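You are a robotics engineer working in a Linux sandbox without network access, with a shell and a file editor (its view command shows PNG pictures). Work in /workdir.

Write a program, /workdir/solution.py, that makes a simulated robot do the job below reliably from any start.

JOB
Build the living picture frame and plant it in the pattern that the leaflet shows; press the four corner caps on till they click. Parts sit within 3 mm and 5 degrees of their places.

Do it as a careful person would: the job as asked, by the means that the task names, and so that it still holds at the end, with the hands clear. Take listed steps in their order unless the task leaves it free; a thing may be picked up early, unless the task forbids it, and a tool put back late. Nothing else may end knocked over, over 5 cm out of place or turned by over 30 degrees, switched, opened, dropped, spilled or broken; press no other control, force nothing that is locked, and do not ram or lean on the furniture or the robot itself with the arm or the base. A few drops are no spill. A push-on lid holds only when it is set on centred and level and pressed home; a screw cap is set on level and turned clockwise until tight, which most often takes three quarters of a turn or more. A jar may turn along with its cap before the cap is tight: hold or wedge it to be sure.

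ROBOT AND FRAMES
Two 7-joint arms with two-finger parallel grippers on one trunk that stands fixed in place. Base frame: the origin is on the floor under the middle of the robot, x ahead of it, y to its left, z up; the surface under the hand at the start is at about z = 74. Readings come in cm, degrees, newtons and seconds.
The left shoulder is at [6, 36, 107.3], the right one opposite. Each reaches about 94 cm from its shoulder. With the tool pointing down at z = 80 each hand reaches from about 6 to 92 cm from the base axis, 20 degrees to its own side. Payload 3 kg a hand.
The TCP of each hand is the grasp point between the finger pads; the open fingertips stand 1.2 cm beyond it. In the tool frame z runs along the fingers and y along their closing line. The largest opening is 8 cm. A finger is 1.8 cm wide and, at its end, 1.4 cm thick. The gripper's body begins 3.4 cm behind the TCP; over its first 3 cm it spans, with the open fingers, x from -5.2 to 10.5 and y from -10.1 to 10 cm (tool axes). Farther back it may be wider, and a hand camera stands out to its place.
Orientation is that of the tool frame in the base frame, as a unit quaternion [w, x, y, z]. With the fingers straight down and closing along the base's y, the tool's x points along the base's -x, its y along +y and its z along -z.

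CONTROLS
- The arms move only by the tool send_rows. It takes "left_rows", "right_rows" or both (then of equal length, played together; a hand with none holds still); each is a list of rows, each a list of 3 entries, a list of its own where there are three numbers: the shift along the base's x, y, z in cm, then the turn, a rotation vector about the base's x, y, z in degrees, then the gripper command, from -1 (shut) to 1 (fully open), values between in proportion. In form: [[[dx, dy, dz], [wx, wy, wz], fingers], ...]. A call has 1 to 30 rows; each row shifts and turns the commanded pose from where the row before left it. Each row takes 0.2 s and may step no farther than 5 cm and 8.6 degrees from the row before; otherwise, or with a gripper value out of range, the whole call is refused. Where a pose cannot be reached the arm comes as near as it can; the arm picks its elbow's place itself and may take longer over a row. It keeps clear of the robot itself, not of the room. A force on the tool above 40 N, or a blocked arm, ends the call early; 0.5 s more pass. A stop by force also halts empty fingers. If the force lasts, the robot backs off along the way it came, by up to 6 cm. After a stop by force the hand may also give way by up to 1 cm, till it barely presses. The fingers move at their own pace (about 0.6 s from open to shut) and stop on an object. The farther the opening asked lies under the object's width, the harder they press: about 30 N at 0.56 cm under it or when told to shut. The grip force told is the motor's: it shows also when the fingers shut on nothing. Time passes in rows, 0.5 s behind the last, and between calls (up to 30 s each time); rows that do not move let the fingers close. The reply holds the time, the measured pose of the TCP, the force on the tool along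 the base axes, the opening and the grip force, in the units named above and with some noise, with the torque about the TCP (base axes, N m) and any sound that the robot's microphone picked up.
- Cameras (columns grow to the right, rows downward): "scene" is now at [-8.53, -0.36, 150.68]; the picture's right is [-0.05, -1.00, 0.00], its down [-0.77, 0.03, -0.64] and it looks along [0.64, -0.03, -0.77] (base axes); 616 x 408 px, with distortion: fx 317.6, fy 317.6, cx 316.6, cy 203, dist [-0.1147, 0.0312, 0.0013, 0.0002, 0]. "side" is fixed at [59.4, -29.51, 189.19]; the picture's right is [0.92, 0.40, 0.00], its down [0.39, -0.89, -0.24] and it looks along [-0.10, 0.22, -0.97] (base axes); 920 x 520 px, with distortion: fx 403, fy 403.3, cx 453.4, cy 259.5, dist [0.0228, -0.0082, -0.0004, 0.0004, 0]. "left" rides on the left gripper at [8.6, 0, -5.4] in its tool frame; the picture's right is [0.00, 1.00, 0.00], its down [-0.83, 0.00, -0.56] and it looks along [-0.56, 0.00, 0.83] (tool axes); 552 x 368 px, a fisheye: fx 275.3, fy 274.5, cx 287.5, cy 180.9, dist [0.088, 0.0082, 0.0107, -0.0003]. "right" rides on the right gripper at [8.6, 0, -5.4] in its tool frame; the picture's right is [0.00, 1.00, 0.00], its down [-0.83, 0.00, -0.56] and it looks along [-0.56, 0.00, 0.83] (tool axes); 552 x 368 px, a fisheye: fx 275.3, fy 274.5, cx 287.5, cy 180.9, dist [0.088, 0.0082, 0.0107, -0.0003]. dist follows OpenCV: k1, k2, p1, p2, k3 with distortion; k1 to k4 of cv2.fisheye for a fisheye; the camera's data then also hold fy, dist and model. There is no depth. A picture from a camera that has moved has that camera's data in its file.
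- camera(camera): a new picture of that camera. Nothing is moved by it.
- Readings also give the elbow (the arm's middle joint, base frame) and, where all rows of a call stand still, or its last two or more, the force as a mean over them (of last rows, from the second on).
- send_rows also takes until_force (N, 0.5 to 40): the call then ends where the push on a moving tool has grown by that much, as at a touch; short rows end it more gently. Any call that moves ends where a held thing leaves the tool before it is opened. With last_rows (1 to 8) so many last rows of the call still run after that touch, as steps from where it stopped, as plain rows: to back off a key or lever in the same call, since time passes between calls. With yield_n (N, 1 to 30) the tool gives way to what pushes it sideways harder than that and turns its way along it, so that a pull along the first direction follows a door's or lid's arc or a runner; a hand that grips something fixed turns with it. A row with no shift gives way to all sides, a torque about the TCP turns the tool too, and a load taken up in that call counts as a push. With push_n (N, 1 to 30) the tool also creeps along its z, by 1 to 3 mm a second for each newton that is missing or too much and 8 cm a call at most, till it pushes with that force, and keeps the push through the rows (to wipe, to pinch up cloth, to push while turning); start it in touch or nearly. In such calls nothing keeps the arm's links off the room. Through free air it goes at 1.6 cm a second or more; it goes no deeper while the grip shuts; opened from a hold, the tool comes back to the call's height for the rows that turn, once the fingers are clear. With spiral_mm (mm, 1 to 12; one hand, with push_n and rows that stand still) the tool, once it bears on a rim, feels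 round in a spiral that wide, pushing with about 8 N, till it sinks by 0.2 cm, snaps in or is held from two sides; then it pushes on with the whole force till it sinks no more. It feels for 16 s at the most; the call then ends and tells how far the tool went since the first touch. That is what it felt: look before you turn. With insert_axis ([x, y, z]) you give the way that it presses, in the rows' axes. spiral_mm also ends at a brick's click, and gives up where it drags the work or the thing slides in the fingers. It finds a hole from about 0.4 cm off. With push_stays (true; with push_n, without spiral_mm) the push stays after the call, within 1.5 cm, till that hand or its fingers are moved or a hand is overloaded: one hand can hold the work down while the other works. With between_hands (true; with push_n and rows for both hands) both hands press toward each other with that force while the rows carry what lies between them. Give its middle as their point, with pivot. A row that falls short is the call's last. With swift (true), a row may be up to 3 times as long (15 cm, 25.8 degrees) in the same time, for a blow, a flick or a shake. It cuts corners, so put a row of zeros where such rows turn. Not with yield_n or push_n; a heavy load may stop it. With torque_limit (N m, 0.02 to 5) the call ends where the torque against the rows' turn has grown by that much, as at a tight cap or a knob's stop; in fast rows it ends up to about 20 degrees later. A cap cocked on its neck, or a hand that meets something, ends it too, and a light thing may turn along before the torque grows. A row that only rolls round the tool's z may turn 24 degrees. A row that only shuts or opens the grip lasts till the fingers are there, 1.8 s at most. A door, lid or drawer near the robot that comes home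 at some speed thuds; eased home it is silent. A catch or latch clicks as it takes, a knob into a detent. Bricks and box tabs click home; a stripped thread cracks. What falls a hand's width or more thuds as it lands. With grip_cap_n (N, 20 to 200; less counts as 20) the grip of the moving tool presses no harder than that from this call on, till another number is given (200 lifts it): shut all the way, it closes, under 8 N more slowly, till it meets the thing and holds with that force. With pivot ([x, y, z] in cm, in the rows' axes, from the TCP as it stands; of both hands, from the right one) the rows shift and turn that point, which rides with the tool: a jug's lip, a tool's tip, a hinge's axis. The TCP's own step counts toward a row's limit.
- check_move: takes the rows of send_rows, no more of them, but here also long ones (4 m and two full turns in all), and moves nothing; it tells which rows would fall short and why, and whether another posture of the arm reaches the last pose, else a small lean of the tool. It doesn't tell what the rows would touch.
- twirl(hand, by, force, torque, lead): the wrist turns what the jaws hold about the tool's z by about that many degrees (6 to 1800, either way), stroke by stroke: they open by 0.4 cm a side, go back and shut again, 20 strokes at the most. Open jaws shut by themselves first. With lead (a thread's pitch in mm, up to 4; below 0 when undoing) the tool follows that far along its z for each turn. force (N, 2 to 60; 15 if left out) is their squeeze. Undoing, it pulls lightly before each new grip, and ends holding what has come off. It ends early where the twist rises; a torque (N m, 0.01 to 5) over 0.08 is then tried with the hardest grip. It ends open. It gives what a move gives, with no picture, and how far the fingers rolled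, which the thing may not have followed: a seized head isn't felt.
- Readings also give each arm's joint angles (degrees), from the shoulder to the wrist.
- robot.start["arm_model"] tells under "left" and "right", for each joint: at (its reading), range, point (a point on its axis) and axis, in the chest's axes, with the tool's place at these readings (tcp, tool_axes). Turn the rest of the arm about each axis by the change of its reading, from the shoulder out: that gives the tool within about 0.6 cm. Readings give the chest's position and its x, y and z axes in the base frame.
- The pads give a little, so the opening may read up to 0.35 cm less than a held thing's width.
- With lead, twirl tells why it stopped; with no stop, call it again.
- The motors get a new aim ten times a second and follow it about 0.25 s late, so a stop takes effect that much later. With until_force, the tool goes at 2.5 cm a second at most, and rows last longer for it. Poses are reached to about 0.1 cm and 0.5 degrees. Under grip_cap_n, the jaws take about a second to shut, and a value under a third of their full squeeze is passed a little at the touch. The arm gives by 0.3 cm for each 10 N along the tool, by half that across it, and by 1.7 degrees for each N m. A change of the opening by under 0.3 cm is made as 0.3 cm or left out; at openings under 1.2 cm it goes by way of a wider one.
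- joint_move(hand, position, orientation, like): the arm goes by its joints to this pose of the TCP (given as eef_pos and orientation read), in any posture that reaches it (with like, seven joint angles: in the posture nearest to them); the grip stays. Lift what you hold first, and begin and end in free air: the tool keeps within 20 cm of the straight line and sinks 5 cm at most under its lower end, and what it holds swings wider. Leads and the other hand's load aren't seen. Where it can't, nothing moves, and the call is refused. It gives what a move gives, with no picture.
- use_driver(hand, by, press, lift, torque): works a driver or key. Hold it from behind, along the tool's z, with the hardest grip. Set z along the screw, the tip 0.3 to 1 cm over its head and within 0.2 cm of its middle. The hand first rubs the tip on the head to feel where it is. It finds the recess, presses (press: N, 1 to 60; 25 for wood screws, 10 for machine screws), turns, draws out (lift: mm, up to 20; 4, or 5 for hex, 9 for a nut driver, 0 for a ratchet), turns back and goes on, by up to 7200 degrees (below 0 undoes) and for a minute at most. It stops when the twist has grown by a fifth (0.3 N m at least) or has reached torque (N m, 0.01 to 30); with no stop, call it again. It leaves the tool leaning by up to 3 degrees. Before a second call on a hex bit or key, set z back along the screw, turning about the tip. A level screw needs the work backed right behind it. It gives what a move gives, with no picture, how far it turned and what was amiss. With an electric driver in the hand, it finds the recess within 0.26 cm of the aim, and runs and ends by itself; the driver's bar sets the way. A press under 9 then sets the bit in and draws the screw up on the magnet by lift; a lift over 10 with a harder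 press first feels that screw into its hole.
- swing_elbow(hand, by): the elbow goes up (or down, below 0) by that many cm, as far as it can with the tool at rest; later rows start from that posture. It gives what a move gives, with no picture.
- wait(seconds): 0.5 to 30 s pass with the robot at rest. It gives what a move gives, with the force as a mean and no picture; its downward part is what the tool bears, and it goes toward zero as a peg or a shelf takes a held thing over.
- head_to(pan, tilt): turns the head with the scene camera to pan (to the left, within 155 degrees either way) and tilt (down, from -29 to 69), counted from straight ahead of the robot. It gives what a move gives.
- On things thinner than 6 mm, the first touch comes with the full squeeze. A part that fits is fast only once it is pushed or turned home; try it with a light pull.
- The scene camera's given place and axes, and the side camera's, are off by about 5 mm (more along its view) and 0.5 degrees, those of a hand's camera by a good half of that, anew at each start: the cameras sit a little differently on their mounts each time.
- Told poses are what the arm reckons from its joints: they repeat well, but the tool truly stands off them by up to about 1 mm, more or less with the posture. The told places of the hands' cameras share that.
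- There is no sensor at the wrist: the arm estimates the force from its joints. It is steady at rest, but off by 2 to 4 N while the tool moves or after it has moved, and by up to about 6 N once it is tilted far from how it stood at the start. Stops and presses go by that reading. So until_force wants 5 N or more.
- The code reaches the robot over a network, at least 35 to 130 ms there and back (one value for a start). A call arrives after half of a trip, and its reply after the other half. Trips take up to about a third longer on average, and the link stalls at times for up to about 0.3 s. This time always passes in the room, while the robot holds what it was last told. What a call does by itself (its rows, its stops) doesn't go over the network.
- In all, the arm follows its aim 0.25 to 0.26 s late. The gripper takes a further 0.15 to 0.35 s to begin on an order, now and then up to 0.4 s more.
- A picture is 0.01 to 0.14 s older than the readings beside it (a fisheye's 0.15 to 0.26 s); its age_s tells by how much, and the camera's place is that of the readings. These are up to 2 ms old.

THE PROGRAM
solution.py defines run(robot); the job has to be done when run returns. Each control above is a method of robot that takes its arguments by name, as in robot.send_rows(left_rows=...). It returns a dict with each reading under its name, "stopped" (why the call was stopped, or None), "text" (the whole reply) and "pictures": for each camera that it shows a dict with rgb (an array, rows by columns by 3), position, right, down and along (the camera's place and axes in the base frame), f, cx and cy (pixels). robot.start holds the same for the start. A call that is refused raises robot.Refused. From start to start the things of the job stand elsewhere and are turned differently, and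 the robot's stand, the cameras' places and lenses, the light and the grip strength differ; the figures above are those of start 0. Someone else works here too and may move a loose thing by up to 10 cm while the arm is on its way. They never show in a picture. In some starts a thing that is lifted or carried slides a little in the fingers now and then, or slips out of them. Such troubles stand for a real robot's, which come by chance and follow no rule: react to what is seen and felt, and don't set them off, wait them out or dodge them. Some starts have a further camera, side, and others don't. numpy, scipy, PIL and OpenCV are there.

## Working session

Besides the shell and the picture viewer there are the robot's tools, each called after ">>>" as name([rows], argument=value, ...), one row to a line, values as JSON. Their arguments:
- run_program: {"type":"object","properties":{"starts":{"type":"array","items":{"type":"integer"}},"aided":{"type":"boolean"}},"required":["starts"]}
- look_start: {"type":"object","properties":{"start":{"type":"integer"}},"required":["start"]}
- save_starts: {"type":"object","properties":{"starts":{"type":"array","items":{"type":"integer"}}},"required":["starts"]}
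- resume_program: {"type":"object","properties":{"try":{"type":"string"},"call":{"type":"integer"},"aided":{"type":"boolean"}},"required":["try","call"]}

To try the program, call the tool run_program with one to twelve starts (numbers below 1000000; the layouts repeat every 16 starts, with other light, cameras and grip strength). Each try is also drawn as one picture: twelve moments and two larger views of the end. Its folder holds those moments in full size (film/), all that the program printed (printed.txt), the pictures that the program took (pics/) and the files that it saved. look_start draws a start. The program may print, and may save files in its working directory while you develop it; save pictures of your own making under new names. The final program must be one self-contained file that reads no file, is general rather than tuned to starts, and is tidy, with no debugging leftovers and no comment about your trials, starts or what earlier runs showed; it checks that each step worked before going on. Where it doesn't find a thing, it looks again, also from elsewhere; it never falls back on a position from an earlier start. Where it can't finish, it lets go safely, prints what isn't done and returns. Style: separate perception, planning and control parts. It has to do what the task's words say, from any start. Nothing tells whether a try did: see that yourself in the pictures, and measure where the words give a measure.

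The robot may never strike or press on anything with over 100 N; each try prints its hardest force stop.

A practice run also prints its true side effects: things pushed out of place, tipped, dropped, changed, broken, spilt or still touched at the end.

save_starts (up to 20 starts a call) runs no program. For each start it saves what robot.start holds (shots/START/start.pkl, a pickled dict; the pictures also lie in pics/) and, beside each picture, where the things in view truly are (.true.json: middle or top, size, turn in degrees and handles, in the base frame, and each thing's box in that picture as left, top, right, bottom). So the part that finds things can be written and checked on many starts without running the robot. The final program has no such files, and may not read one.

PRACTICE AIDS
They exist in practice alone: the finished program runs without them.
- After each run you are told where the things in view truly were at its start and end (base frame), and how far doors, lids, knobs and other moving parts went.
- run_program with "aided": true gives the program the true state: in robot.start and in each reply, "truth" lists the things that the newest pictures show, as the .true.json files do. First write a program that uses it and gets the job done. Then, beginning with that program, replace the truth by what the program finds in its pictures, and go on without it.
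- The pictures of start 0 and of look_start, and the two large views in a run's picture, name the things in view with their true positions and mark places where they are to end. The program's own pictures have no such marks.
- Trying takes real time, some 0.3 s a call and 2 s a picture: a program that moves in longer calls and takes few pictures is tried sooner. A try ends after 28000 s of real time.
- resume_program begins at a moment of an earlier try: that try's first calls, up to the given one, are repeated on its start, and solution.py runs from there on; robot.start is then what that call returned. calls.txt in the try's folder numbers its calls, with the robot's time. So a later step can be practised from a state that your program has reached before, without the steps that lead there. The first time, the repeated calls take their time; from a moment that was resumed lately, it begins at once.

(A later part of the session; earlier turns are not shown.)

```bash
cd /workdir && cat src/80_job.py src/50_scene.py
```

```text
# ======================================================================
# The job
# ======================================================================

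TRIES_PER_SLOT = 10
# Where each hand looks on its own side of the board: x, y outwards, the yaw outwards and the pitch.
SURVEY = ((-13, 25, 0, 20), (-12, 43, 40, 15), (3, 43, -30, 15), (21, 42, 0, 5), (20, 30, -25, 0), (4, 26, 45, 10))


class Unfinished(Exception):
    """The job cannot be taken any further."""


def find_board(robot):
    """The board's rough pose, from the head's camera; the head turns while it is not in sight."""
    picture = robot.start["pictures"]["scene"]
    for pan, tilt in ((0, 45), (15, 55), (-15, 55), (0, 35), (None, None)):
        if (board := spot_board(View(picture, Eye()))) is not None:
            return board
        if pan is not None:
            robot.head_to(pan=pan, tilt=tilt)
            picture = robot.camera(camera="scene")["pictures"]["scene"]
    raise Unfinished("the base board is not to be seen")


class Job:
    def __init__(self, robot):
        self.arms = [Arm(robot, "left"), Arm(robot, "right")]
        self.bench = Bench(find_board(robot))
        self.scene = Scene(self.bench)
        self.hands = Hands(self.arms, self.scene)
        self.doubts = []        # places that need a new look

    # ---------------------------------------------------------------- getting to know the place

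    def measure_board(self, arm):
        """Finds the board exactly with this hand, by sight and by touch; gives its pose and the pictures."""
        views = []
        for start in (0, 25, -25):
            views += self.hands.look_around(arm, self.bench.board[:3, 3], 25, start)
            if views and (board := calibrate_on_board(self.bench.board, views)) is not None:
                self.bench.site = self.bench.board = board
                if (level := self.hands.touch_board(arm, board)) is not None:
                    board = calibrate_on_board(raised(board, level - board[2, 3]), views, level_known=True)
                    if board is not None:
                        self.bench.site = self.bench.board = board
                        return board, views
        raise Unfinished(f"the {arm.name} hand cannot make out the base board")

    def read_leaflet(self, arm):
        for x, y, z, span, yaw in ((17, -14, 4, 22, 0), (18, -12, 5, 27, 10), (22, 0, 11, 34, 0), (18, 12, 5, 26, 0)):
            for view in self.hands.look_at(arm, carry(self.bench.site, np.array([x, y, z])), span, yaw, -10):
                if pattern := read_pattern(self.bench.leaflet, view):
                    return pattern
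        raise Unfinished("the leaflet's pattern cannot be read")

    def survey_side(self, arm, turned=0):
        side = arm.reach.side
        return [view for x, y, yaw, pitch in SURVEY for view in self.hands.look_at(
            arm, carry(self.bench.site, np.array([x, side * y, 0])), 29, side * (yaw + turned), pitch)]

    def search_side(self, arm, views):
        corners = carry(self.bench.site, np.array([(-25, arm.reach.side * y, 0) for y in (-15, 59)]))[:, :2]
        self.scene.search(views, corners.min(0), corners.max(0) + (58, 0))

    def prepare(self):
        left, right = self.arms
        boards, views = {}, {}
        for arm in self.arms:
            boards[arm], views[arm] = self.measure_board(arm)
            views[arm] += self.survey_side(arm)
        left.bias = (boards[left] - boards[right])[:3, 3]
        self.scene.adopt(self.read_leaflet(right))
        self.bench.mat = measure_mat(self.bench.site, views[left] + views[right])
        for arm in (right, left):
            self.search_side(arm, views[arm])
        self.search_everywhere(30)
        for part in self.scene.parts:
            if part.kind in (LONG_DIVIDER, SHORT_DIVIDER) and part.tilt < 10:
                self.bench.add_stand(part)

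    def search_near(self, place, turned=0):
        """Looks again at the parts round a place, and for missing ones there."""
        target = np.r_[place[:2], self.bench.level]
        arm = self.hands.nearest(target)
        views = self.hands.look_around(arm, target, 26, turned)
        if len(views) > 1:
            if distance(shift(target), self.bench.board) < 16:
                board = self.scene.board_among(views, self.hands.board_for(arm))
                self.scene.move_board(self.bench.board if board is None else shift(-arm.bias) @ board)
            self.scene.search(views, target[:2] - 19, target[:2] + 19)

    def search_everywhere(self, turned):
        """Looks over the whole bench as long as a part is missing."""
        for arm in self.arms if self.scene.missing(PLUG) else self.arms[::-1]:
            if any(map(self.scene.missing, KINDS)):
                views = self.survey_side(arm, turned) + self.hands.look_around(arm, self.bench.board[:3, 3], 28, turned)
                self.search_side(arm, views)

    # ---------------------------------------------------------------- building

    def transfer(self, plan, wary):
        hands, first, last = self.hands, plan.legs[0], plan.legs[-1]
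        first_tool, goal_on_board = first.tool_at(plan.part), inverse(self.bench.board) @ last.goal
        try:
            hands.pick(first, plan.part, wary)
        except Mishap:
            first.arm.reach.setbacks.append(first_tool)
            raise
        if len(plan.legs) > 1:
            hands.hand_over(*plan.legs, plan.part)
        if plan.slot:
            hands.put_in(last.arm, plan.slot, goal_on_board)
        else:
            hands.set_down(last.arm, last.goal)
            self.doubt(plan.part.place, plan.part)

    def press(self, plan):
        plan.slot.presses += 1
        if self.hands.press(plan) and plan.slot.part:
            plan.slot.clicked = True
        else:
            plan.slot.part = None
            self.doubt(plan.part.place, plan.part)

    def doubt(self, place, part=None):
        """Notes a place for a new look, and that a part's pose is no longer known."""
        self.scene.forget(part)
        if place is not None and all(np.linalg.norm((place - other)[:2]) > 5 for other in self.doubts):
            self.doubts.append(place)

    def free_hand(self, arm):
        """Takes a hand up out of the way, and lays down what it still holds."""
        if not arm.load and arm.opening < arm.width + 0.3:
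            arm.set_opening(min(arm.width + 0.9, 8.0))
        low = self.bench.level + CARRY_LEVEL - arm.body.moved(arm.pose).corners()[..., 2].min()
        if low > 1:
            self.hands.back_off(arm, low)
        if part := arm.load:
            self.hands.park(self.hands.other(arm))
            self.hands.set_down(arm, plan_lay_down(self.scene, arm))
            self.doubt(part.place, part)

    def take_stock(self, turned):
        """Frees the hands and clears up what is in doubt."""
        for arm in sorted(self.arms, key=lambda arm: bool(arm.load)):
            self.free_hand(arm)
        if self.doubts:
            while self.doubts:
                self.search_near(self.doubts.pop(), turned)
            self.search_everywhere(turned)

    def advance(self):
        """Gets one more slot done, getting over mishaps on the way."""
        slots, wary = self.scene.open_slots, True
        for attempt in range(TRIES_PER_SLOT):
            turned = (0, 20, -20, 35)[attempt // 2 % 4]
            try:
                if attempt:
                    self.take_stock(turned)
                if not any(slot.done for slot in slots):
                    plan = plan_next(self.scene, self.arms)
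                    if isinstance(plan, Transfer):
                        self.transfer(plan, wary)
                    elif plan:
                        self.press(plan)
                    else:
                        self.doubt_parts_for(slots)
            except Mishap as mishap:
                print(f"Mishap: {mishap}.")
                self.doubt(mishap.place, mishap.lost)
                wary = wary and not isinstance(mishap, Stranger)
            else:
                if any(slot.done for slot in slots):
                    return
        raise Unfinished(f"no way was found to put in the {slots[0]}")

    def doubt_parts_for(self, slots):
        """With no plan for these slots, their parts may lie otherwise than thought."""
        self.doubt(self.bench.board[:3, 3])
        for part in self.scene.loose:
            if any(slot.takes(part) for slot in slots):
                self.doubt(part.place, part)

    def build(self):
        while self.scene.open_slots:
            self.advance()

    def withdraw(self):
        for arm, step in itertools.product(self.arms * 2, (self.free_hand, self.hands.park)):
            try:
                step(arm)
            except Mishap as mishap:
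                print(f"Mishap: {mishap}.")


def run(robot):
    job = None
    try:
        job = Job(robot)
        job.prepare()
        job.build()
        print("The frame is built and planted.")
    except (Unfinished, Mishap, robot.Refused) as reason:
        undone = [str(slot) for slot in job.scene.slots if not slot.done] if job else []
        print(f"Stopped, because {reason}. Not in place: {'; '.join(undone) or 'any of the parts'}.")
    if job:
        job.withdraw()
# ======================================================================
# Perception: keeping track of the parts
# ======================================================================

PLACE_LIMITS = (0.3, 5.0)   # how far from its slot a part may sit, in cm and degrees
PLAY = 0.09   # a side is slid this far outwards on its pins, which leaves room for what goes between the sides


@dataclass(eq=False)
class Slot:
    """A place in the finished picture, in the board's frame, and the part that has been seen to sit there."""
    kind: Kind
    pose: np.ndarray
    plant: str = ""
    part: Part = None
    tried: bool = False
    presses: int = 0
    clicked: bool = False

    @property
    def done(self):
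        return self.part is not None and (self.clicked or self.kind is not CAP)

    def takes(self, part):
        return part.kind is self.kind and part.plant == self.plant

    @property
    def outwards(self):
        """For a side, the direction away from the board's middle; nothing for other parts."""
        return unit(self.pose[:3, 3] * (1, 1, 0)) * (self.kind in (LONG_SIDE, SHORT_SIDE))

    @property
    def catches(self):
        """The heights over the seat at which the part might have stuck."""
        return (1.2, 2.2) if self.kind is PLUG else (0.0, 0.4, 0.9)

    def misfit(self, board, pose):
        """How far a pose lies from this place, and by what angle it is turned."""
        offset = inverse(board @ self.pose) @ pose
        angles = np.linalg.norm(rotation_vector(offset @ self.kind.twins), axis=1)
        return np.linalg.norm(offset[:3, 3]), angle_between(offset[:3, 2], Z) if self.kind is CAP else angles.min()

    def holds(self, board, pose):
        """Whether a part at this pose sits here. A plug that is down in its cell has no room to sit otherwise."""
        return bool(np.less(self.misfit(board, pose), (0.8, 15) if self.kind is PLUG else PLACE_LIMITS).all())

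    def __str__(self):
        return f"{self.plant} {self.kind.name} at x {self.pose[0, 3]:.1f}, y {self.pose[1, 3]:.1f} of the board".strip()


def leaflet_steps(pattern):
    """The slots, step by step in the leaflet's order."""
    across = turn(Z, 90)
    return [
        [Slot(LONG_SIDE, shift(side * (PIN_X + PLAY), 0, LONG_SIDE.half[2]) @ across) for side in (1, -1)],
        [Slot(SHORT_SIDE, shift(0, side * (PIN_Y + PLAY), SHORT_SIDE.half[2])) for side in (1, -1)],
        [Slot(CAP, shift(x, y, FRAME_HEIGHT + CAP.half[2])) for x, y in PINS],
        [Slot(LONG_DIVIDER, shift(0, 0, LONG_DIVIDER.half[2] - GROOVE_DEPTH) @ across)],
        [Slot(SHORT_DIVIDER, shift(0, y, SHORT_DIVIDER.half[2])) for y in (0, CELL_PITCH, -CELL_PITCH)],
        [Slot(PLUG, shift(x, y, PLUG.half[2]), plant) for (x, y), plant in zip(CELLS, pattern)],
    ]


class Scene:
    """The bench, the parts that have been found on it and the slots that they have been put into."""

    def __init__(self, bench):
        self.bench = bench
        self.parts, self.pattern, self.steps, self.slots = [], [], [], []

    def adopt(self, pattern):
        self.pattern, self.steps = pattern, leaflet_steps(pattern)
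        self.slots = [slot for step in self.steps for slot in step]

    @property
    def loose(self):
        return [part for part in self.parts if all(slot.part is not part for slot in self.slots)]

    @property
    def open_slots(self):
        """What is left to do in the first step that is not finished."""
        return next((slots for step in self.steps if (slots := [slot for slot in step if not slot.done])), [])

    def missing(self, kind):
        return kind.count - sum(part.kind is kind for part in self.parts)

    def seat(self, slot, part):
        slot.part, part.pose = part, self.bench.board @ slot.pose
        if part not in self.parts:
            self.parts.append(part)

    def move_board(self, board):
        self.bench.board = board
        for slot in self.slots:
            if slot.part:
                self.seat(slot, slot.part)

    def forget(self, part):
        self.parts = [other for other in self.parts if other is not part]

    def blockers(self, without=None):
        """What may hide a part from a camera."""
        pins = BOARD.crown.moved(self.bench.board)
        return boxes_of(part for part in self.parts if part is not without) + self.bench.screen + pins

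    def obstacles(self, without=None):
        """What the hand must keep clear of. The leaves of a plug may be brushed as long as it is not planted."""
        loose = self.loose
        return self.bench.solids + Boxes.union(
            (part.kind.body + part.kind.crown.grown(-0.35 * (part in loose))).moved(part.pose)
            for part in self.parts if part is not without)

    def search(self, views, low, high):
        """Brings the list of parts up to date between two corners."""
        for part in self.loose:
            if (part.place[:2] > low + 3).all() and (part.place[:2] < high - 3).all():
                self.confirm(part, views)
        self.review_slots(views)
        hull, random = Hull(self.bench, views, low, high), np.random.default_rng(len(views))
        for least, kind in itertools.product((SURE, FOUND), sorted(KINDS, key=lambda kind: -kind.half[0])):
            while self.missing(kind) and (part := find_part(hull, kind, self.parts, least, random)):
                self.parts.append(part)
        self.name_plugs(views)
        for slot, part in itertools.product(self.open_slots, self.loose):
            if not slot.part and slot.takes(part) and slot.holds(self.bench.board, part.pose):
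                self.seat(slot, part)

    def confirm(self, part, views):
        """Drops a part that the views should show well but do not bear out."""
        blockers = self.blockers(part)
        near = [view for view in best_views(part.kind, part.pose, views, blockers) if distance(view.pose, part.pose) < 45]
        if len(near) > 1 and sum(Trace(part.kind, part.pose, view, blockers).outline.sum() for view in near) > 30:
            score, pose = refine(self.bench, part.kind, part.pose, near, blockers)
            if score < SURE:
                self.forget(part)
            elif small_size(inverse(part.pose) @ pose) > 0.3:
                part.pose = pose

    def review_slots(self, views):
        """Looks whether a missing part sits in one of the slots that were thought to be empty."""
        for slot in self.open_slots:
            part = Part(slot.kind, self.bench.board @ slot.pose, slot.plant)
            wanted = sum(other.takes(part) for other in self.slots) > sum(map(slot.takes, self.parts))
            near = [view for view in views if distance(view.pose, part.pose) < 38 and view.shows(part.place[None])[0]]
            if slot.tried and not slot.part and wanted and near and self.examine(slot, part, near, self.bench.board):
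                self.seat(slot, part)

    def name_plugs(self, views):
        plugs = [part for part in self.parts if part.kind is PLUG]
        left = Counter(self.pattern) - Counter(plug.plant for plug in plugs)
        if new := [plug for plug in plugs if not plug.plant]:
            colours = [leaf_colour(plug, views, self.blockers(plug)) for plug in new]
            for plug, plant in zip(new, name_plants(colours, list(left.elements()))):
                plug.plant = plant
                if not plant:
                    self.forget(plug)

    def track(self, part, view, cover=Boxes()):
        """Corrects a part's pose from a close picture; tells whether the part is still there."""
        kind, blockers = part.kind, (self.blockers(part) + cover).near(part.place, 20)
        flat = levelled(self.bench, kind, part.pose)
        resting = flat is not None and np.allclose(flat[2], part.pose[2], atol=0.06)
        spread = RESTING if resting else (0.6, 0.6, 0.15, *np.full(2, 14 / kind.half[0]), 6)
        fits = [fit_pose(kind, part.pose @ shift(along, 0, 0), [view], spread, (14, 8, 5), (4, 3, 2), blockers)
                for along in ((0, -0.6, 0.6) if kind.is_slat else (0,))]
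        scores = [support(kind, pose, [view], blockers, expected=True) - 0.03 * distance(pose, part.pose) for pose in fits]
        if max(scores) < FOUND:
            return False
        part.pose = right_way_up(kind, fits[np.argmax(scores)], [view])
        return True

    def stranger_near(self, point, view):
        """Whether the picture shows something within a hand's reach of this point that no known part accounts for."""
        grid = plane_grid(shift(*point[:2], self.bench.ground(point)), 7.5, 7.5, 0.25)
        pixels = view.project(grid)
        fixed = BOARD.solid.moved(self.bench.board) + self.bench.stands
        known = view.silhouette((self.blockers() + fixed).grown(0.7).near(point, 25))
        strange = view.material("red", "pale", "soil", "brass") * (view.unobstructed & ~known)
        patch = np.uint8(view.frames(pixels) & (sample(strange, pixels) > 0.6))
        return bool(cv2.erode(patch, np.ones((5, 5))).any())

    @property
    def assembly(self):
        """The board with the slats that sit on it, as one model."""
        built = [(BOARD, np.eye(4))] + [(slot.kind, slot.pose) for slot in self.slots if slot.part and slot.kind.is_slat]
        edges = np.concatenate([kind.edges @ pose[:3, :3].T + np.outer((1, 0, 0, 0), pose[:3, 3]) for kind, pose in built])
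        body = Boxes.union(kind.body.moved(pose) for kind, pose in built)
        return Kind("frame", ("pale", "red") if len(built) > 1 else ("pale",), 1, edges, body, (), 0.0, crown=BOARD.crown)

    def board_in(self, views, board, unsure=Boxes()):
        """The board's pose as close pictures have it, leaving an unsure region out; None if it is not about there."""
        model = self.assembly
        others = [part for part in self.parts if part in self.loose or not part.kind.is_slat]
        blockers = boxes_of(others).grown(0.25) + unsure
        fits = [fit_pose(model, board, views, (0.06, 0.06, 0.01, 0.02, 0.02, 0.12), (), (4, 3, 2), blockers),
                fit_pose(model, board, views, (0.4, 0.4, 0.01, 0.02, 0.02, 1.5), (), (9, 6, 4, 3, 2), blockers)]
        scores = np.array([support(model, pose, views, blockers, expected=True) for pose in fits])
        return fits[np.argmax(scores + (0.05, 0))] if scores.max() > FOUND else None

    def board_among(self, views, board):
        """The board's pose in pictures from several sides, wherever it has got to; or None."""
        model, level = self.assembly, board[2, 3]
        blockers = boxes_of(part for part in self.loose).grown(0.25)
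        guesses = [board] + [raised(pose, level - pose[2, 3]) for pose in map(spot_board, views) if pose is not None]
        fits = [fit_pose(model, guess, views, (2, 2, 0.01, 0.02, 0.02, 6), borders, (6, 4, 3, 2), blockers)
                for guess in guesses for borders in ((), (24, 14, 8))]
        best = max(fits, key=lambda pose: support(model, pose, views, blockers, expected=True))
        return self.board_in(views, best)

    def track_held(self, part, view):
        """Corrects the pose of a held part where the picture shows that it has slid between the pads."""
        kind, in_tool = part.kind, inverse(view.tool) @ part.pose
        square = max(0.4, 1 / kind.half[0])
        firm = (0.03, 0.02, 0.015, square, square, square) if kind is CAP else (0.1, 0.03, 0.05, square, 1, square)
        pose = fit_pose(kind, part.pose, [view], firm, (), (4, 3, 2), pivot=view.tool)
        fits = [(support(kind, pose, [view], expected=True) + 0.08, pose)]
        for slide, sink, pitch in itertools.product((0, -0.7, 0.7), (0, 0.6), (0, -10, 10)):
            guess = view.tool @ shift(slide, 0, sink) @ turn(Y, pitch) @ in_tool
            pose = fit_pose(kind, guess, [view], (0.4, 0.03, 0.3, square, 5, square), (16, 7), (6, 3, 2), pivot=view.tool)
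            slid, risen = small_size(inverse(part.pose) @ pose), (pose - part.pose)[2, 3] > 0.1
            fits.append((support(kind, pose, [view], expected=True) - 0.02 * slid - 0.08 * risen, pose))
        score, pose = max(fits, key=lambda fit: fit[0])
        if score > 0.35:
            part.pose = pose

    def examine(self, slot, part, views, board):
        """Whether the pictures show the part sitting in the slot; its pose is set to their best fit."""
        kind, blockers = slot.kind, self.blockers(part).grown(-0.05) + BOARD.body.grown(-0.05).moved(board)
        seat = board @ slot.pose
        spread = (0.3, 0.3, 0.3, *np.full(3, max(1.5, 8 / kind.half[0])))
        guesses = [(0.0, (0.12, 0.12, 0.03, 0.5, 0.5, 2), 0.12)] + [(rise, spread, 0.0) for rise in slot.catches]
        fits = [fit_pose(kind, raised(seat, rise), views, spread, (), (5, 3, 2), blockers) for rise, spread, _ in guesses]
        scores = [support(kind, pose, views, blockers, expected=True) + guess[2] for pose, guess in zip(fits, guesses)]
        part.pose = fits[np.argmax(scores)]
        if kind is PLUG:
            leaves = leaf_colour(Part(PLUG, seat), views, Boxes())
            there = name_plants([leaves], PLANTS) == [slot.plant] and soil_share(part, views, blockers) > 0.3
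        else:
            there = max(scores) > 0.5
        return there and slot.holds(board, part.pose)
```

```bash
cd /workdir && cat src/30_views.py src/35_fit.py src/40_bench.py
```

```text
# ======================================================================
# Perception: pictures
# ======================================================================


# A colour is the log of red over green, of blue over green, and of green, each less that of the mat.
# Per material: its mean, and its spread towards grey, round grey and in brightness.
GREY = np.array([0.23, 0.10])
MATERIALS = {
    "mat": ((0.0, 0.0, 0.0), (0.045, 0.035, 0.5)),
    "table": ((0.275, 0.04, 0.55), (0.04, 0.025, 0.45)),
    "grey": ((0.22, 0.10, -0.3), (0.04, 0.04, 1.0)),
    "red": ((0.66, -0.22, -0.5), (0.08, 0.045, 0.55)),
    "pale": ((0.465, -0.235, 0.15), (0.06, 0.035, 0.45)),
    "soil": ((0.43, -0.11, -0.85), (0.06, 0.045, 0.5)),
    "brass": ((0.40, -0.80, -0.6), (0.25, 0.09, 0.8)),
    "gold": ((0.36, -0.42, 0.05), (0.12, 0.04, 0.35)),
    "green": ((-0.01, -0.19, -0.2), (0.09, 0.04, 0.35)),
    "blue": ((0.15, 0.13, 0.0), (0.06, 0.035, 0.35)),
    "purple": ((0.43, 0.32, -0.35), (0.06, 0.04, 0.4)),
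}
PLANTS = ("gold", "green", "blue", "purple")
BACKGROUND = ("mat", "table", "grey")


def colour_of(rgb):
    logs = np.log(rgb + 1.0)
    return np.stack([logs[..., 0] - logs[..., 1], logs[..., 2] - logs[..., 1], logs[..., 1]], axis=-1)


def likelihood(colours, material):
    mean, spread = MATERIALS[material]
    a, b = unit(mean[:2] - GREY)
    sheen = 0.25 * np.linalg.norm(mean[:2] - GREY)  # the brighter a surface looks, the greyer
    axes = np.array([(a, -b, 0), (b, a, 0), (sheen, 0, 1)]) / spread
    squares = np.square((colours - np.float32(mean)) @ axes.astype(np.float32)).sum(-1)
    return (1 + squares / 8) ** -5.5 / np.float32(np.prod(spread))


class Eye:
    """What is known of one camera: how it really sits on its mount, and how it renders the mat's colour."""

    def __init__(self):
        self.correction = np.eye(4)
        self.mat_colour = np.zeros(3)


class View:
    """One picture. For a hand's camera it also keeps the tool's pose and the fingers' opening."""

    def __init__(self, picture, eye, tool_place=None, opening=8.0):
        self.rgb = np.asarray(picture["rgb"])
        self.eye = eye
        self.focal = np.array([picture["f"], picture.get("fy", picture["f"])], float)
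        self.centre = np.array([picture["cx"], picture["cy"]], float)
        self.distortion = np.r_[picture.get("dist", ()), np.zeros(5)][:5]
        self.fisheye = picture.get("model") == "fisheye"
        axes = Rotation.from_matrix(np.array([picture[name] for name in ("right", "down", "along")]).T).as_matrix()
        self.told = make_pose(axes, picture["position"])
        self.tool, self.cover = None, Boxes()
        if tool_place is not None:
            self.tool = make_pose((self.told @ inverse(CAMERA_MOUNT))[:3, :3], tool_place)
            self.told = self.tool @ CAMERA_MOUNT
            self.cover = (fingers(opening + 0.45).grown(0.15) + PALM.grown(0.3)).moved(self.tool)

    @property
    def pose(self):
        return self.told @ self.eye.correction

    def lens(self, points):
        """Pixels of points that are given in the camera's frame."""
        k = self.distortion
        if self.fisheye:
            radius = np.hypot(points[..., 0], points[..., 1]) + 1e-9
            angle = np.minimum(np.arctan2(radius, points[..., 2]), 1.6)
            square = angle * angle
            scale = angle * (1 + square * (k[0] + square * (k[1] + square * (k[2] + square * k[3])))) / radius
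            return points[..., :2] * scale[..., None] * self.focal + self.centre
        x, y = np.moveaxis(points[..., :2] / np.maximum(points[..., 2:], 1e-3), -1, 0)
        square = np.minimum(x * x + y * y, 2.0)
        scale = 1 + square * (k[0] + square * (k[1] + square * k[4]))
        bent = (x * scale + 2 * k[2] * x * y + k[3] * (square + 2 * x * x),
                y * scale + k[2] * (square + 2 * y * y) + 2 * k[3] * x * y)
        return np.stack(bent, axis=-1) * self.focal + self.centre

    def project(self, points):
        return self.lens(carry(inverse(self.pose), points))

    def frames(self, pixels, border=2):
        return ((pixels >= border) & (pixels <= np.array(self.rgb.shape[1::-1]) - 1 - border)).all(-1)

    def shows(self, points, blockers=Boxes()):
        return self.frames(self.project(points)) & ~(self.cover + blockers).hide(self.pose[:3, 3], points)

    def silhouette(self, boxes):
        """The pixels that these boxes cover."""
        mask = np.zeros(self.rgb.shape[:2], np.uint8)
        for corners in self.project(boxes.pieces(5.0).corners()):
            if self.frames(corners, -60).any():
                cv2.fillConvexPoly(mask, cv2.convexHull(np.round(corners).astype(np.int32)), 1)
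        return mask > 0

    @cached_property
    def unobstructed(self):
        return ~self.silhouette(self.cover)

    def smooth(self, sigma):
        return cv2.GaussianBlur(self.rgb.astype(np.float32), (0, 0), sigma)

    @cached_property
    def sharp(self):
        return self.smooth(0.7)

    def colours(self):
        return colour_of(self.smooth(0.9)) - self.eye.mat_colour.astype(np.float32)

    @cached_property
    def shares(self):
        colours = self.colours()
        odds = np.array([likelihood(colours, material) for material in MATERIALS])
        return dict(zip(MATERIALS, np.uint8(255 * odds / odds.sum(0))))

    def material(self, *names):
        """For each pixel, the chance that it shows one of these materials."""
        return sum(self.shares[name].astype(np.float32) for name in names) / 255

    @cached_property
    def grain(self):
        """How steep a change in brightness the picture's noise alone makes."""
        return float(np.median(np.linalg.norm(np.diff(self.sharp[::4], axis=1), axis=2)))


def sample(image, pixels):
    """The image's values at these pixels, of any shape."""
    flat = pixels.reshape(-1, 2).astype(np.float32)
    padded = np.zeros((-(-len(flat) // 1024) * 1024 or 1024, 2), np.float32)
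    padded[:len(flat)] = np.clip(flat, -1e4, 1e4)
    values = cv2.remap(image, padded.reshape(-1, 1024, 2), None, cv2.INTER_LINEAR, borderMode=cv2.BORDER_REPLICATE)
    return values.reshape(len(padded), -1)[:len(flat)].reshape(pixels.shape[:-1] + image.shape[2:])


def plane_grid(pose, half_x, half_y, step):
    """Points of the pose's x-y plane; rows run along x and columns along y."""
    x, y = np.meshgrid(np.arange(-half_x, half_x + 1e-6, step), np.arange(-half_y, half_y + 1e-6, step), indexing="ij")
    return carry(pose, np.stack([x, y, np.zeros_like(x)], axis=-1))
# ======================================================================
# Perception: fitting a model to the edges in pictures
# ======================================================================

EDGE_NOISE = 1.5                                             # pixels
POSTURE_NOISE = np.array([0.03, 0.03, 0.03, 0.06, 0.06, 0.06])   # of a camera's told pose
MOUNT_NOISE = np.array([0.3, 0.3, 0.7, 0.35, 0.35, 0.35])
SEARCH_STEP = 0.5                                            # pixels


class Trace:
    """The edges of a model that one view should show, and where that view has them."""

    def __init__(self, kind, pose, view, blockers):
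        points, directions, first, second = kind.edges.transpose(1, 0, 2)
        eye = carry(inverse(pose), view.pose[:3, 3])
        rays = unit(points - eye)
        facing = np.stack([-(first * rays).sum(1), -(second * rays).sum(1)])
        outline = (facing.max(0) > 0) & (facing.min(0) <= 0)
        bend = (first * second).sum(1)
        marking = (bend > 0.999) & (facing.min(0) > 0.25)
        crease = (bend < 0.75) & (facing.min(0) > 0.18)
        across = unit(np.cross(directions, rays))
        across *= np.where((across * (first + second)).sum(1) < 0, -1, 1)[:, None]
        points = points + kind.rounding * (np.where(outline[:, None], across, unit(first + second))
                                           - (first + second) / (1 + bend)[:, None]) * ~marking[:, None]
        keep = np.flatnonzero(outline | marking | crease)
        own = (kind.core + kind.crown.grown(0.15)).moved(pose)
        keep = keep[view.shows(carry(pose, points[keep]), blockers + own)]
        self.kind, self.view, self.points = kind, view, points[keep]
        self.outline, self.crosswise = outline[keep], np.abs(directions[keep, 0]) < 0.7
        grazing = (bend < 0.5) & (facing.max(0) < 0.18)
        self.trust = np.select([outline & grazing, crease], [0.25, 0.5], 1.0)[keep]
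        self.pixels = view.project(carry(pose, self.points))
        along = unit(view.project(carry(pose, self.points + 0.01 * directions[keep])) - self.pixels)
        outward = view.project(carry(pose, self.points + 0.01 * across[keep])) - self.pixels
        self.normals = along[:, ::-1] * (1, -1)
        self.normals *= np.where((self.normals * outward).sum(1) < 0, -1, 1)[:, None]
        self.offsets = self.weights = np.zeros(len(keep))

    def profiles(self, image, offsets):
        along = self.normals[:, ::-1] * (1, -1)
        lines = self.pixels[:, None] + offsets[:, None] * self.normals[:, None]
        return sum(sample(image, lines + side * along[:, None]) for side in (-1.0, 0.0, 1.0)) / 3

    def take_peaks(self, strength, offsets, reach):
        """Keeps the strongest peak of each line, nearer ones preferred."""
        inner = strength[:, 1:-1]
        peaks = (inner >= strength[:, :-2]) & (inner > strength[:, 2:])
        merit = peaks * inner * np.exp(-0.5 * (offsets[1:-1] / (0.7 * reach)) ** 2)
        rows, best = np.arange(len(merit)), merit.argmax(1) + 1
        left, top, right = (strength[rows, best + side] for side in (-1, 0, 1))
        between = np.clip(0.5 * (left - right) / np.minimum(left - 2 * top + right, -1e-9), -1, 1)
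        self.offsets = offsets[best] + between * (offsets[1] - offsets[0])
        return np.where(merit.max(1) > 0, top, 0.0)

    def find_edges(self, reach):
        """Looks along each normal for a step in colour."""
        offsets = np.arange(-reach - 1.5, reach + 1.6, SEARCH_STEP)
        colours = self.profiles(self.view.sharp, offsets)
        steps = colours[:, 2:] - colours[:, :-2]
        grey = steps.mean(2, keepdims=True)
        strength = np.linalg.norm(grey + 2.0 * (steps - grey), axis=2)
        top = self.take_peaks(strength, offsets[1:-1], reach)
        floor = 1.5 * self.view.grain + 0.8
        self.weights = np.clip(top / floor - 1, 0, 1) * self.trust

    def find_borders(self, reach):
        """Looks along each outline's normal for the place where the part's material ends."""
        offsets = np.arange(-reach - 4.0, reach + 4.1, 1.0)
        share = self.profiles(self.view.material(*self.kind.materials), offsets)
        kernel = np.array([[1, 1, 1, 0, -1, -1, -1]], np.float32) / 3
        strength = cv2.filter2D(share, -1, kernel)[:, 3:-3] if len(share) else share[:, 3:-3]
        self.weights = np.clip(2 * self.take_peaks(strength, offsets[3:-3], reach) - 0.4, 0, 1) * self.outline

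    def linearise(self, pose, pivot, camera):
        """Misfits in pixels, and how they change with small motions about the pivot and of the camera."""
        points = carry(inverse(camera) @ pose, self.points)
        pixels = self.view.lens(points + np.array([np.zeros(3), X, Y, Z])[:, None] * 1e-3)
        slope = ((pixels[1:] - pixels[0]) * self.normals).sum(2).T / 1e-3
        misfit = ((pixels[0] - self.pixels) * self.normals).sum(1) - self.offsets
        own = slope @ camera[:3, :3].T @ pivot[:3, :3]
        arms = carry(inverse(pivot) @ pose, self.points)
        return misfit, np.c_[own, np.radians(np.cross(arms, own))], -np.c_[slope, np.radians(np.cross(points, slope))]

    def votes(self):
        """For each point of the outline: whether an edge lies there, the material's share inside and outside,
        and whether the point belongs to an end of the part."""
        self.find_edges(2.5)
        edge = self.weights / self.trust * np.exp(-0.5 * (self.offsets / 1.2) ** 2)
        shares = self.profiles(self.view.material(*self.kind.materials), np.array([-3.0, 3.0]))
        return np.c_[edge, shares, self.crosswise][self.outline]


def fit_pose(kind, guess, views, spread, borders=(), edges=(3.0, 1.5), blockers=Boxes(), pivot=None, calibrate=False):
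    """Refines a pose, first on the material's borders and then on edges, within the reaches given in pixels.

    The spread tells how far the guess may be off along and about the pivot's axes, which are the base
    frame's unless told otherwise. With calibrate, the mount of the views' camera is corrected as well.
    """
    pivot = shift(guess[:3, 3]) if pivot is None else pivot
    eye, pose, offset = views[0].eye, guess, inverse(pivot) @ guess
    noise = np.r_[spread, MOUNT_NOISE if calibrate else np.full(6, 1e-4), np.tile(POSTURE_NOISE, len(views))]
    state = np.zeros(len(noise))
    if calibrate:
        state[6:12] = np.r_[eye.correction[:3, 3], rotation_vector(eye.correction)]
    for finder, reach in [(Trace.find_borders, r) for r in borders] + [(Trace.find_edges, r) for r in edges]:
        traces = [Trace(kind, pose, view, blockers) for view in views]
        for trace in traces:
            finder(trace, reach)
        for tolerance in (reach, 0.6 * reach, 0.4 * reach):
            normal, pull = np.diag(noise ** -2.0), -state / noise ** 2
            for index, trace in enumerate(traces):
                own = np.arange(6) + 12 + 6 * index
                misfit, by_model, by_camera = trace.linearise(pose, pivot, trace.view.pose @ small_motion(state[own]))
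                weights = trace.weights / (1 + (misfit / tolerance) ** 2) ** 2 / EDGE_NOISE ** 2
                rows, columns = np.c_[by_model, by_camera, by_camera], np.r_[:12, own]
                normal[np.ix_(columns, columns)] += rows.T @ (rows * weights[:, None])
                pull[columns] -= rows.T @ (weights * misfit)
            step = np.linalg.solve(normal, pull)
            state += step
            pivot = pivot @ small_motion(step[:6])
            pose = pivot @ offset
            if calibrate:
                eye.correction = small_motion(state[6:12])
    return pose


def support(kind, pose, views, blockers=Boxes(), expected=False):
    """How well the pictures bear a pose out, from 0 to 1. Little outline in view counts as little support.

    For a part that is expected there, edges count for more than colours, which glare and its neighbours blur.
    A slat's long edges fit anywhere along it, so its ends have to fit as well.
    """
    edge, inside, outside, ends = np.concatenate([Trace(kind, pose, view, blockers).votes() for view in views]).T
    votes, count = edge * (0.7 + 0.3 * inside), max(len(edge), 15)
    by_edges = votes.sum() / count
    if kind.is_slat and ends.sum() > 5:
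        by_edges = min(by_edges, 0.4 * by_edges + 0.6 * votes @ ends / ends.sum() + 0.1)
    by_colour = (edge * np.maximum(inside, 0.3) + inside * (1 - outside)).sum() / (2 * count)
    return float(by_edges if expected else (by_edges + by_colour) / 2)
# ======================================================================
# Perception: the workplace
# ======================================================================

SURFACE_HEIGHT = 74.0


def spot_board(view):
    """Rough poses of the base board, the best first: a patch of pale wood in a ring of green mat."""
    step, level = 0.5, SURFACE_HEIGHT + MAT_THICKNESS + BOARD_THICKNESS
    grid = plane_grid(shift(62, 0, level), 45, 55, step)
    pixels = view.project(grid)
    redness = sample(view.colours(), pixels)[..., 0]
    redness = np.clip(redness - np.percentile(redness[view.frames(pixels)], 4), 0, 0.42)
    found = []
    for yaw in range(-40, 41, 5):
        x, y, _ = np.abs(np.moveaxis(plane_grid(turn(Z, -yaw), 20, 20, step), -1, 0))
        inside, ring = (x < 7) & (y < 13), (x < 11) & (y < 16.5) & ((x > 8.5) | (y > 14))
        score = cv2.filter2D(redness, -1, (inside / inside.sum() - ring / ring.sum()).astype(np.float32))
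        found.append((score.max(), shift(grid.reshape(-1, 3)[score.argmax()]) @ turn(Z, yaw)))
    score, pose = max(found, key=lambda entry: entry[0])
    return pose if score > 0.17 else None


def learn_mat_colour(board, views):
    """Takes the greenest third of what lies round the board for the mat's colour in this camera."""
    points = plane_grid(board @ shift(0, 0, -BOARD_THICKNESS), 14, 20, 0.7).reshape(-1, 3)
    colours = np.concatenate([sample(colour_of(view.smooth(2.0)), view.project(points[view.shows(points)]))
                              for view in views])
    green = colours[colours[:, 0] < np.percentile(colours[:, 0], 15) + 0.08]
    views[0].eye.mat_colour = np.median(green, axis=0)


def calibrate_on_board(guess, views, level_known=False):
    """The board's pose as this hand's camera sees it, or None; corrects the camera's mount on the way."""
    learn_mat_colour(guess, views)
    eye, results = views[0].eye, []
    for rise in (0.0,) if level_known else (0.0, -1.0, 1.0):
        eye.correction = np.eye(4)
        pose = fit_pose(BOARD, raised(guess, rise), views, (2, 2, 0.01, 0.03, 0.03, 5),
                        borders=(30, 18, 10, 6), edges=(), calibrate=True)
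        pose = fit_pose(BOARD, pose, views, (1, 1, 0.01 if level_known else 1, 0.03, 0.03, 2),
                        (5, 4), (3, 2, 1.5, 1.5), calibrate=True)
        results.append((support(BOARD, pose, views), pose, eye.correction))
    score, pose, eye.correction = max(results, key=lambda entry: entry[0])
    return pose if score > 0.65 else None


def ground_picture(views, grid, *materials):
    """For each point of a grid, the mean chance over the views that it shows these materials."""
    total, count = np.zeros(grid.shape[:2]), np.zeros(grid.shape[:2])
    for view in views:
        pixels = view.project(grid)
        seen = view.frames(pixels) * sample(view.unobstructed.astype(np.float32), pixels)
        total += seen * sample(view.material(*materials), pixels)
        count += seen
    return total / np.maximum(count, 1)


def measure_mat(board, views):
    """The mat's extent in the board's frame, as x0, x1, y0, y1."""
    step, half_x, half_y = 0.25, 45, 65
    grid = plane_grid(board @ shift(0, 0, -BOARD_THICKNESS), half_x, half_y, step)
    green = cv2.morphologyEx(np.uint8(ground_picture(views, grid, "mat", "green") > 0.4), cv2.MORPH_OPEN, np.ones((7, 7)))
    x, y = (np.flatnonzero(green.sum(axis) * step > 6) * step for axis in (1, 0))
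    return np.r_[x[[0, -1]] - half_x, y[[0, -1]] - half_y] + np.tile((-step / 2, step / 2), 2)


def read_pattern(leaflet, view):
    """The plants of the leaflet's picture from above, far row first and each row from the left, or None."""
    step = 0.06
    grid = plane_grid(leaflet, LEAFLET_SIZE[1] / 2 + 2, LEAFLET_SIZE[0] / 2 + 2, step)[::-1, ::-1]
    pixels = view.project(grid)
    seen = view.frames(pixels) & (sample(view.unobstructed.astype(np.float32), pixels) > 0.5)
    wood = np.uint8(seen & (sample(view.material("red"), pixels) > 0.4))
    outlines, _ = cv2.findContours(cv2.morphologyEx(wood, cv2.MORPH_CLOSE, np.ones((13, 13))),
                                   cv2.RETR_EXTERNAL, cv2.CHAIN_APPROX_SIMPLE)
    for outline in sorted(outlines, key=cv2.contourArea, reverse=True):
        left, top, width, height = cv2.boundingRect(outline)
        square_on = cv2.contourArea(cv2.convexHull(outline)) > 0.88 * width * height
        if not (square_on and width * step > 7 and 1.55 < width / height < 2.05):
            continue
        colours = sample(view.colours(), pixels)
        scale = np.array([height / 14.8, width / 26.4])
        plants = []
        for x, y in CELLS:
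            row, column = np.array([top + height / 2, left + width / 2]) - scale * (x, y)
            patch = colours[int(row - scale[0]):int(row + scale[0]), int(column - scale[1]):int(column + scale[1])]
            plants.append(np.median(patch[patch[..., 2] >= np.percentile(patch[..., 2], 60)], axis=0))
        names = name_plants(plants, PLANTS * 2)
        return names if all(names) else None
    return None


def name_plants(colours, names):
    """Shares the names out among these colours of leaves, by their hue; one that suits none gets no name."""
    hues = np.array([MATERIALS[name][0][:2] for name in names]) - GREY
    misfit = angle_between((np.array(colours)[:, :2] - GREY)[:, None], hues[None])
    return [names[column] if misfit[row, column] < 55 else "" for row, column in zip(*linear_sum_assignment(misfit))]


class Bench:
    """The base board, which may slide, and what stays in place: the mat, the table, the leaflet and the wall."""

    def __init__(self, board):
        self.board = board
        self.site = board       # where the board stood at first; the surroundings are given in this frame
        self.mat = (-25.0, 35.0, -45.0, 45.0)
        self.stands = Boxes()

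    @property
    def level(self):
        return self.board[2, 3]

    @property
    def leaflet(self):
        foot = self.site @ shift(LEAFLET_GAP, 0, -BOARD_THICKNESS)
        return foot @ turn(Y, LEAFLET_LEAN - 90) @ shift(LEAFLET_SIZE[1] / 2, 0, 0)

    @property
    def screen(self):
        return Boxes([self.leaflet @ shift(0, 0, -0.3)], [(LEAFLET_SIZE[1] / 2, LEAFLET_SIZE[0] / 2, 0.3)])

    @property
    def solids(self):
        mat, table = -BOARD_THICKNESS, -BOARD_THICKNESS - MAT_THICKNESS
        trays = (-5, 60, self.mat[3] + 8, self.mat[3] + 50, table, table + 5)
        wall = (-60, 60, -80, self.mat[2] - WALL_GAP, -10, 90)
        fixed = Boxes.spanning((*self.mat, table - 3, mat), (-40, 60, -90, 90, table - 10, table), trays, wall)
        return fixed.moved(self.site) + BOARD.solid.moved(self.board) + self.stands + self.screen

    @property
    def clutter(self):
        """The layer over the table in which a part may be, wherever it has been moved to."""
        return Boxes.spanning((-40, 60, -90, 90, -10, 5.6)).moved(self.site)

    def add_stand(self, divider):
        """Notes the four little blocks that an upright divider stands between."""
        x = 0.7 * divider.kind.half[0]
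        blocks = Boxes.spanning(*[(end - 0.9, end + 0.9, -1.1, 1.1, 0, 0.9) for end in (-x, x)])
        self.stands += blocks.moved(divider.pose @ shift(0, 0, -divider.kind.half[2]))

    def ground(self, points):
        """The height of the board, the mat or the table under each point."""
        on_site, on_board = (carry(inverse(pose), points)[..., :2] for pose in (self.site, self.board))
        on_mat = ((on_site > self.mat[::2]) & (on_site < self.mat[1::2])).all(-1)
        return self.level - BOARD_THICKNESS * (np.abs(on_board) > BOARD.half[:2]).any(-1) - MAT_THICKNESS * ~on_mat
```

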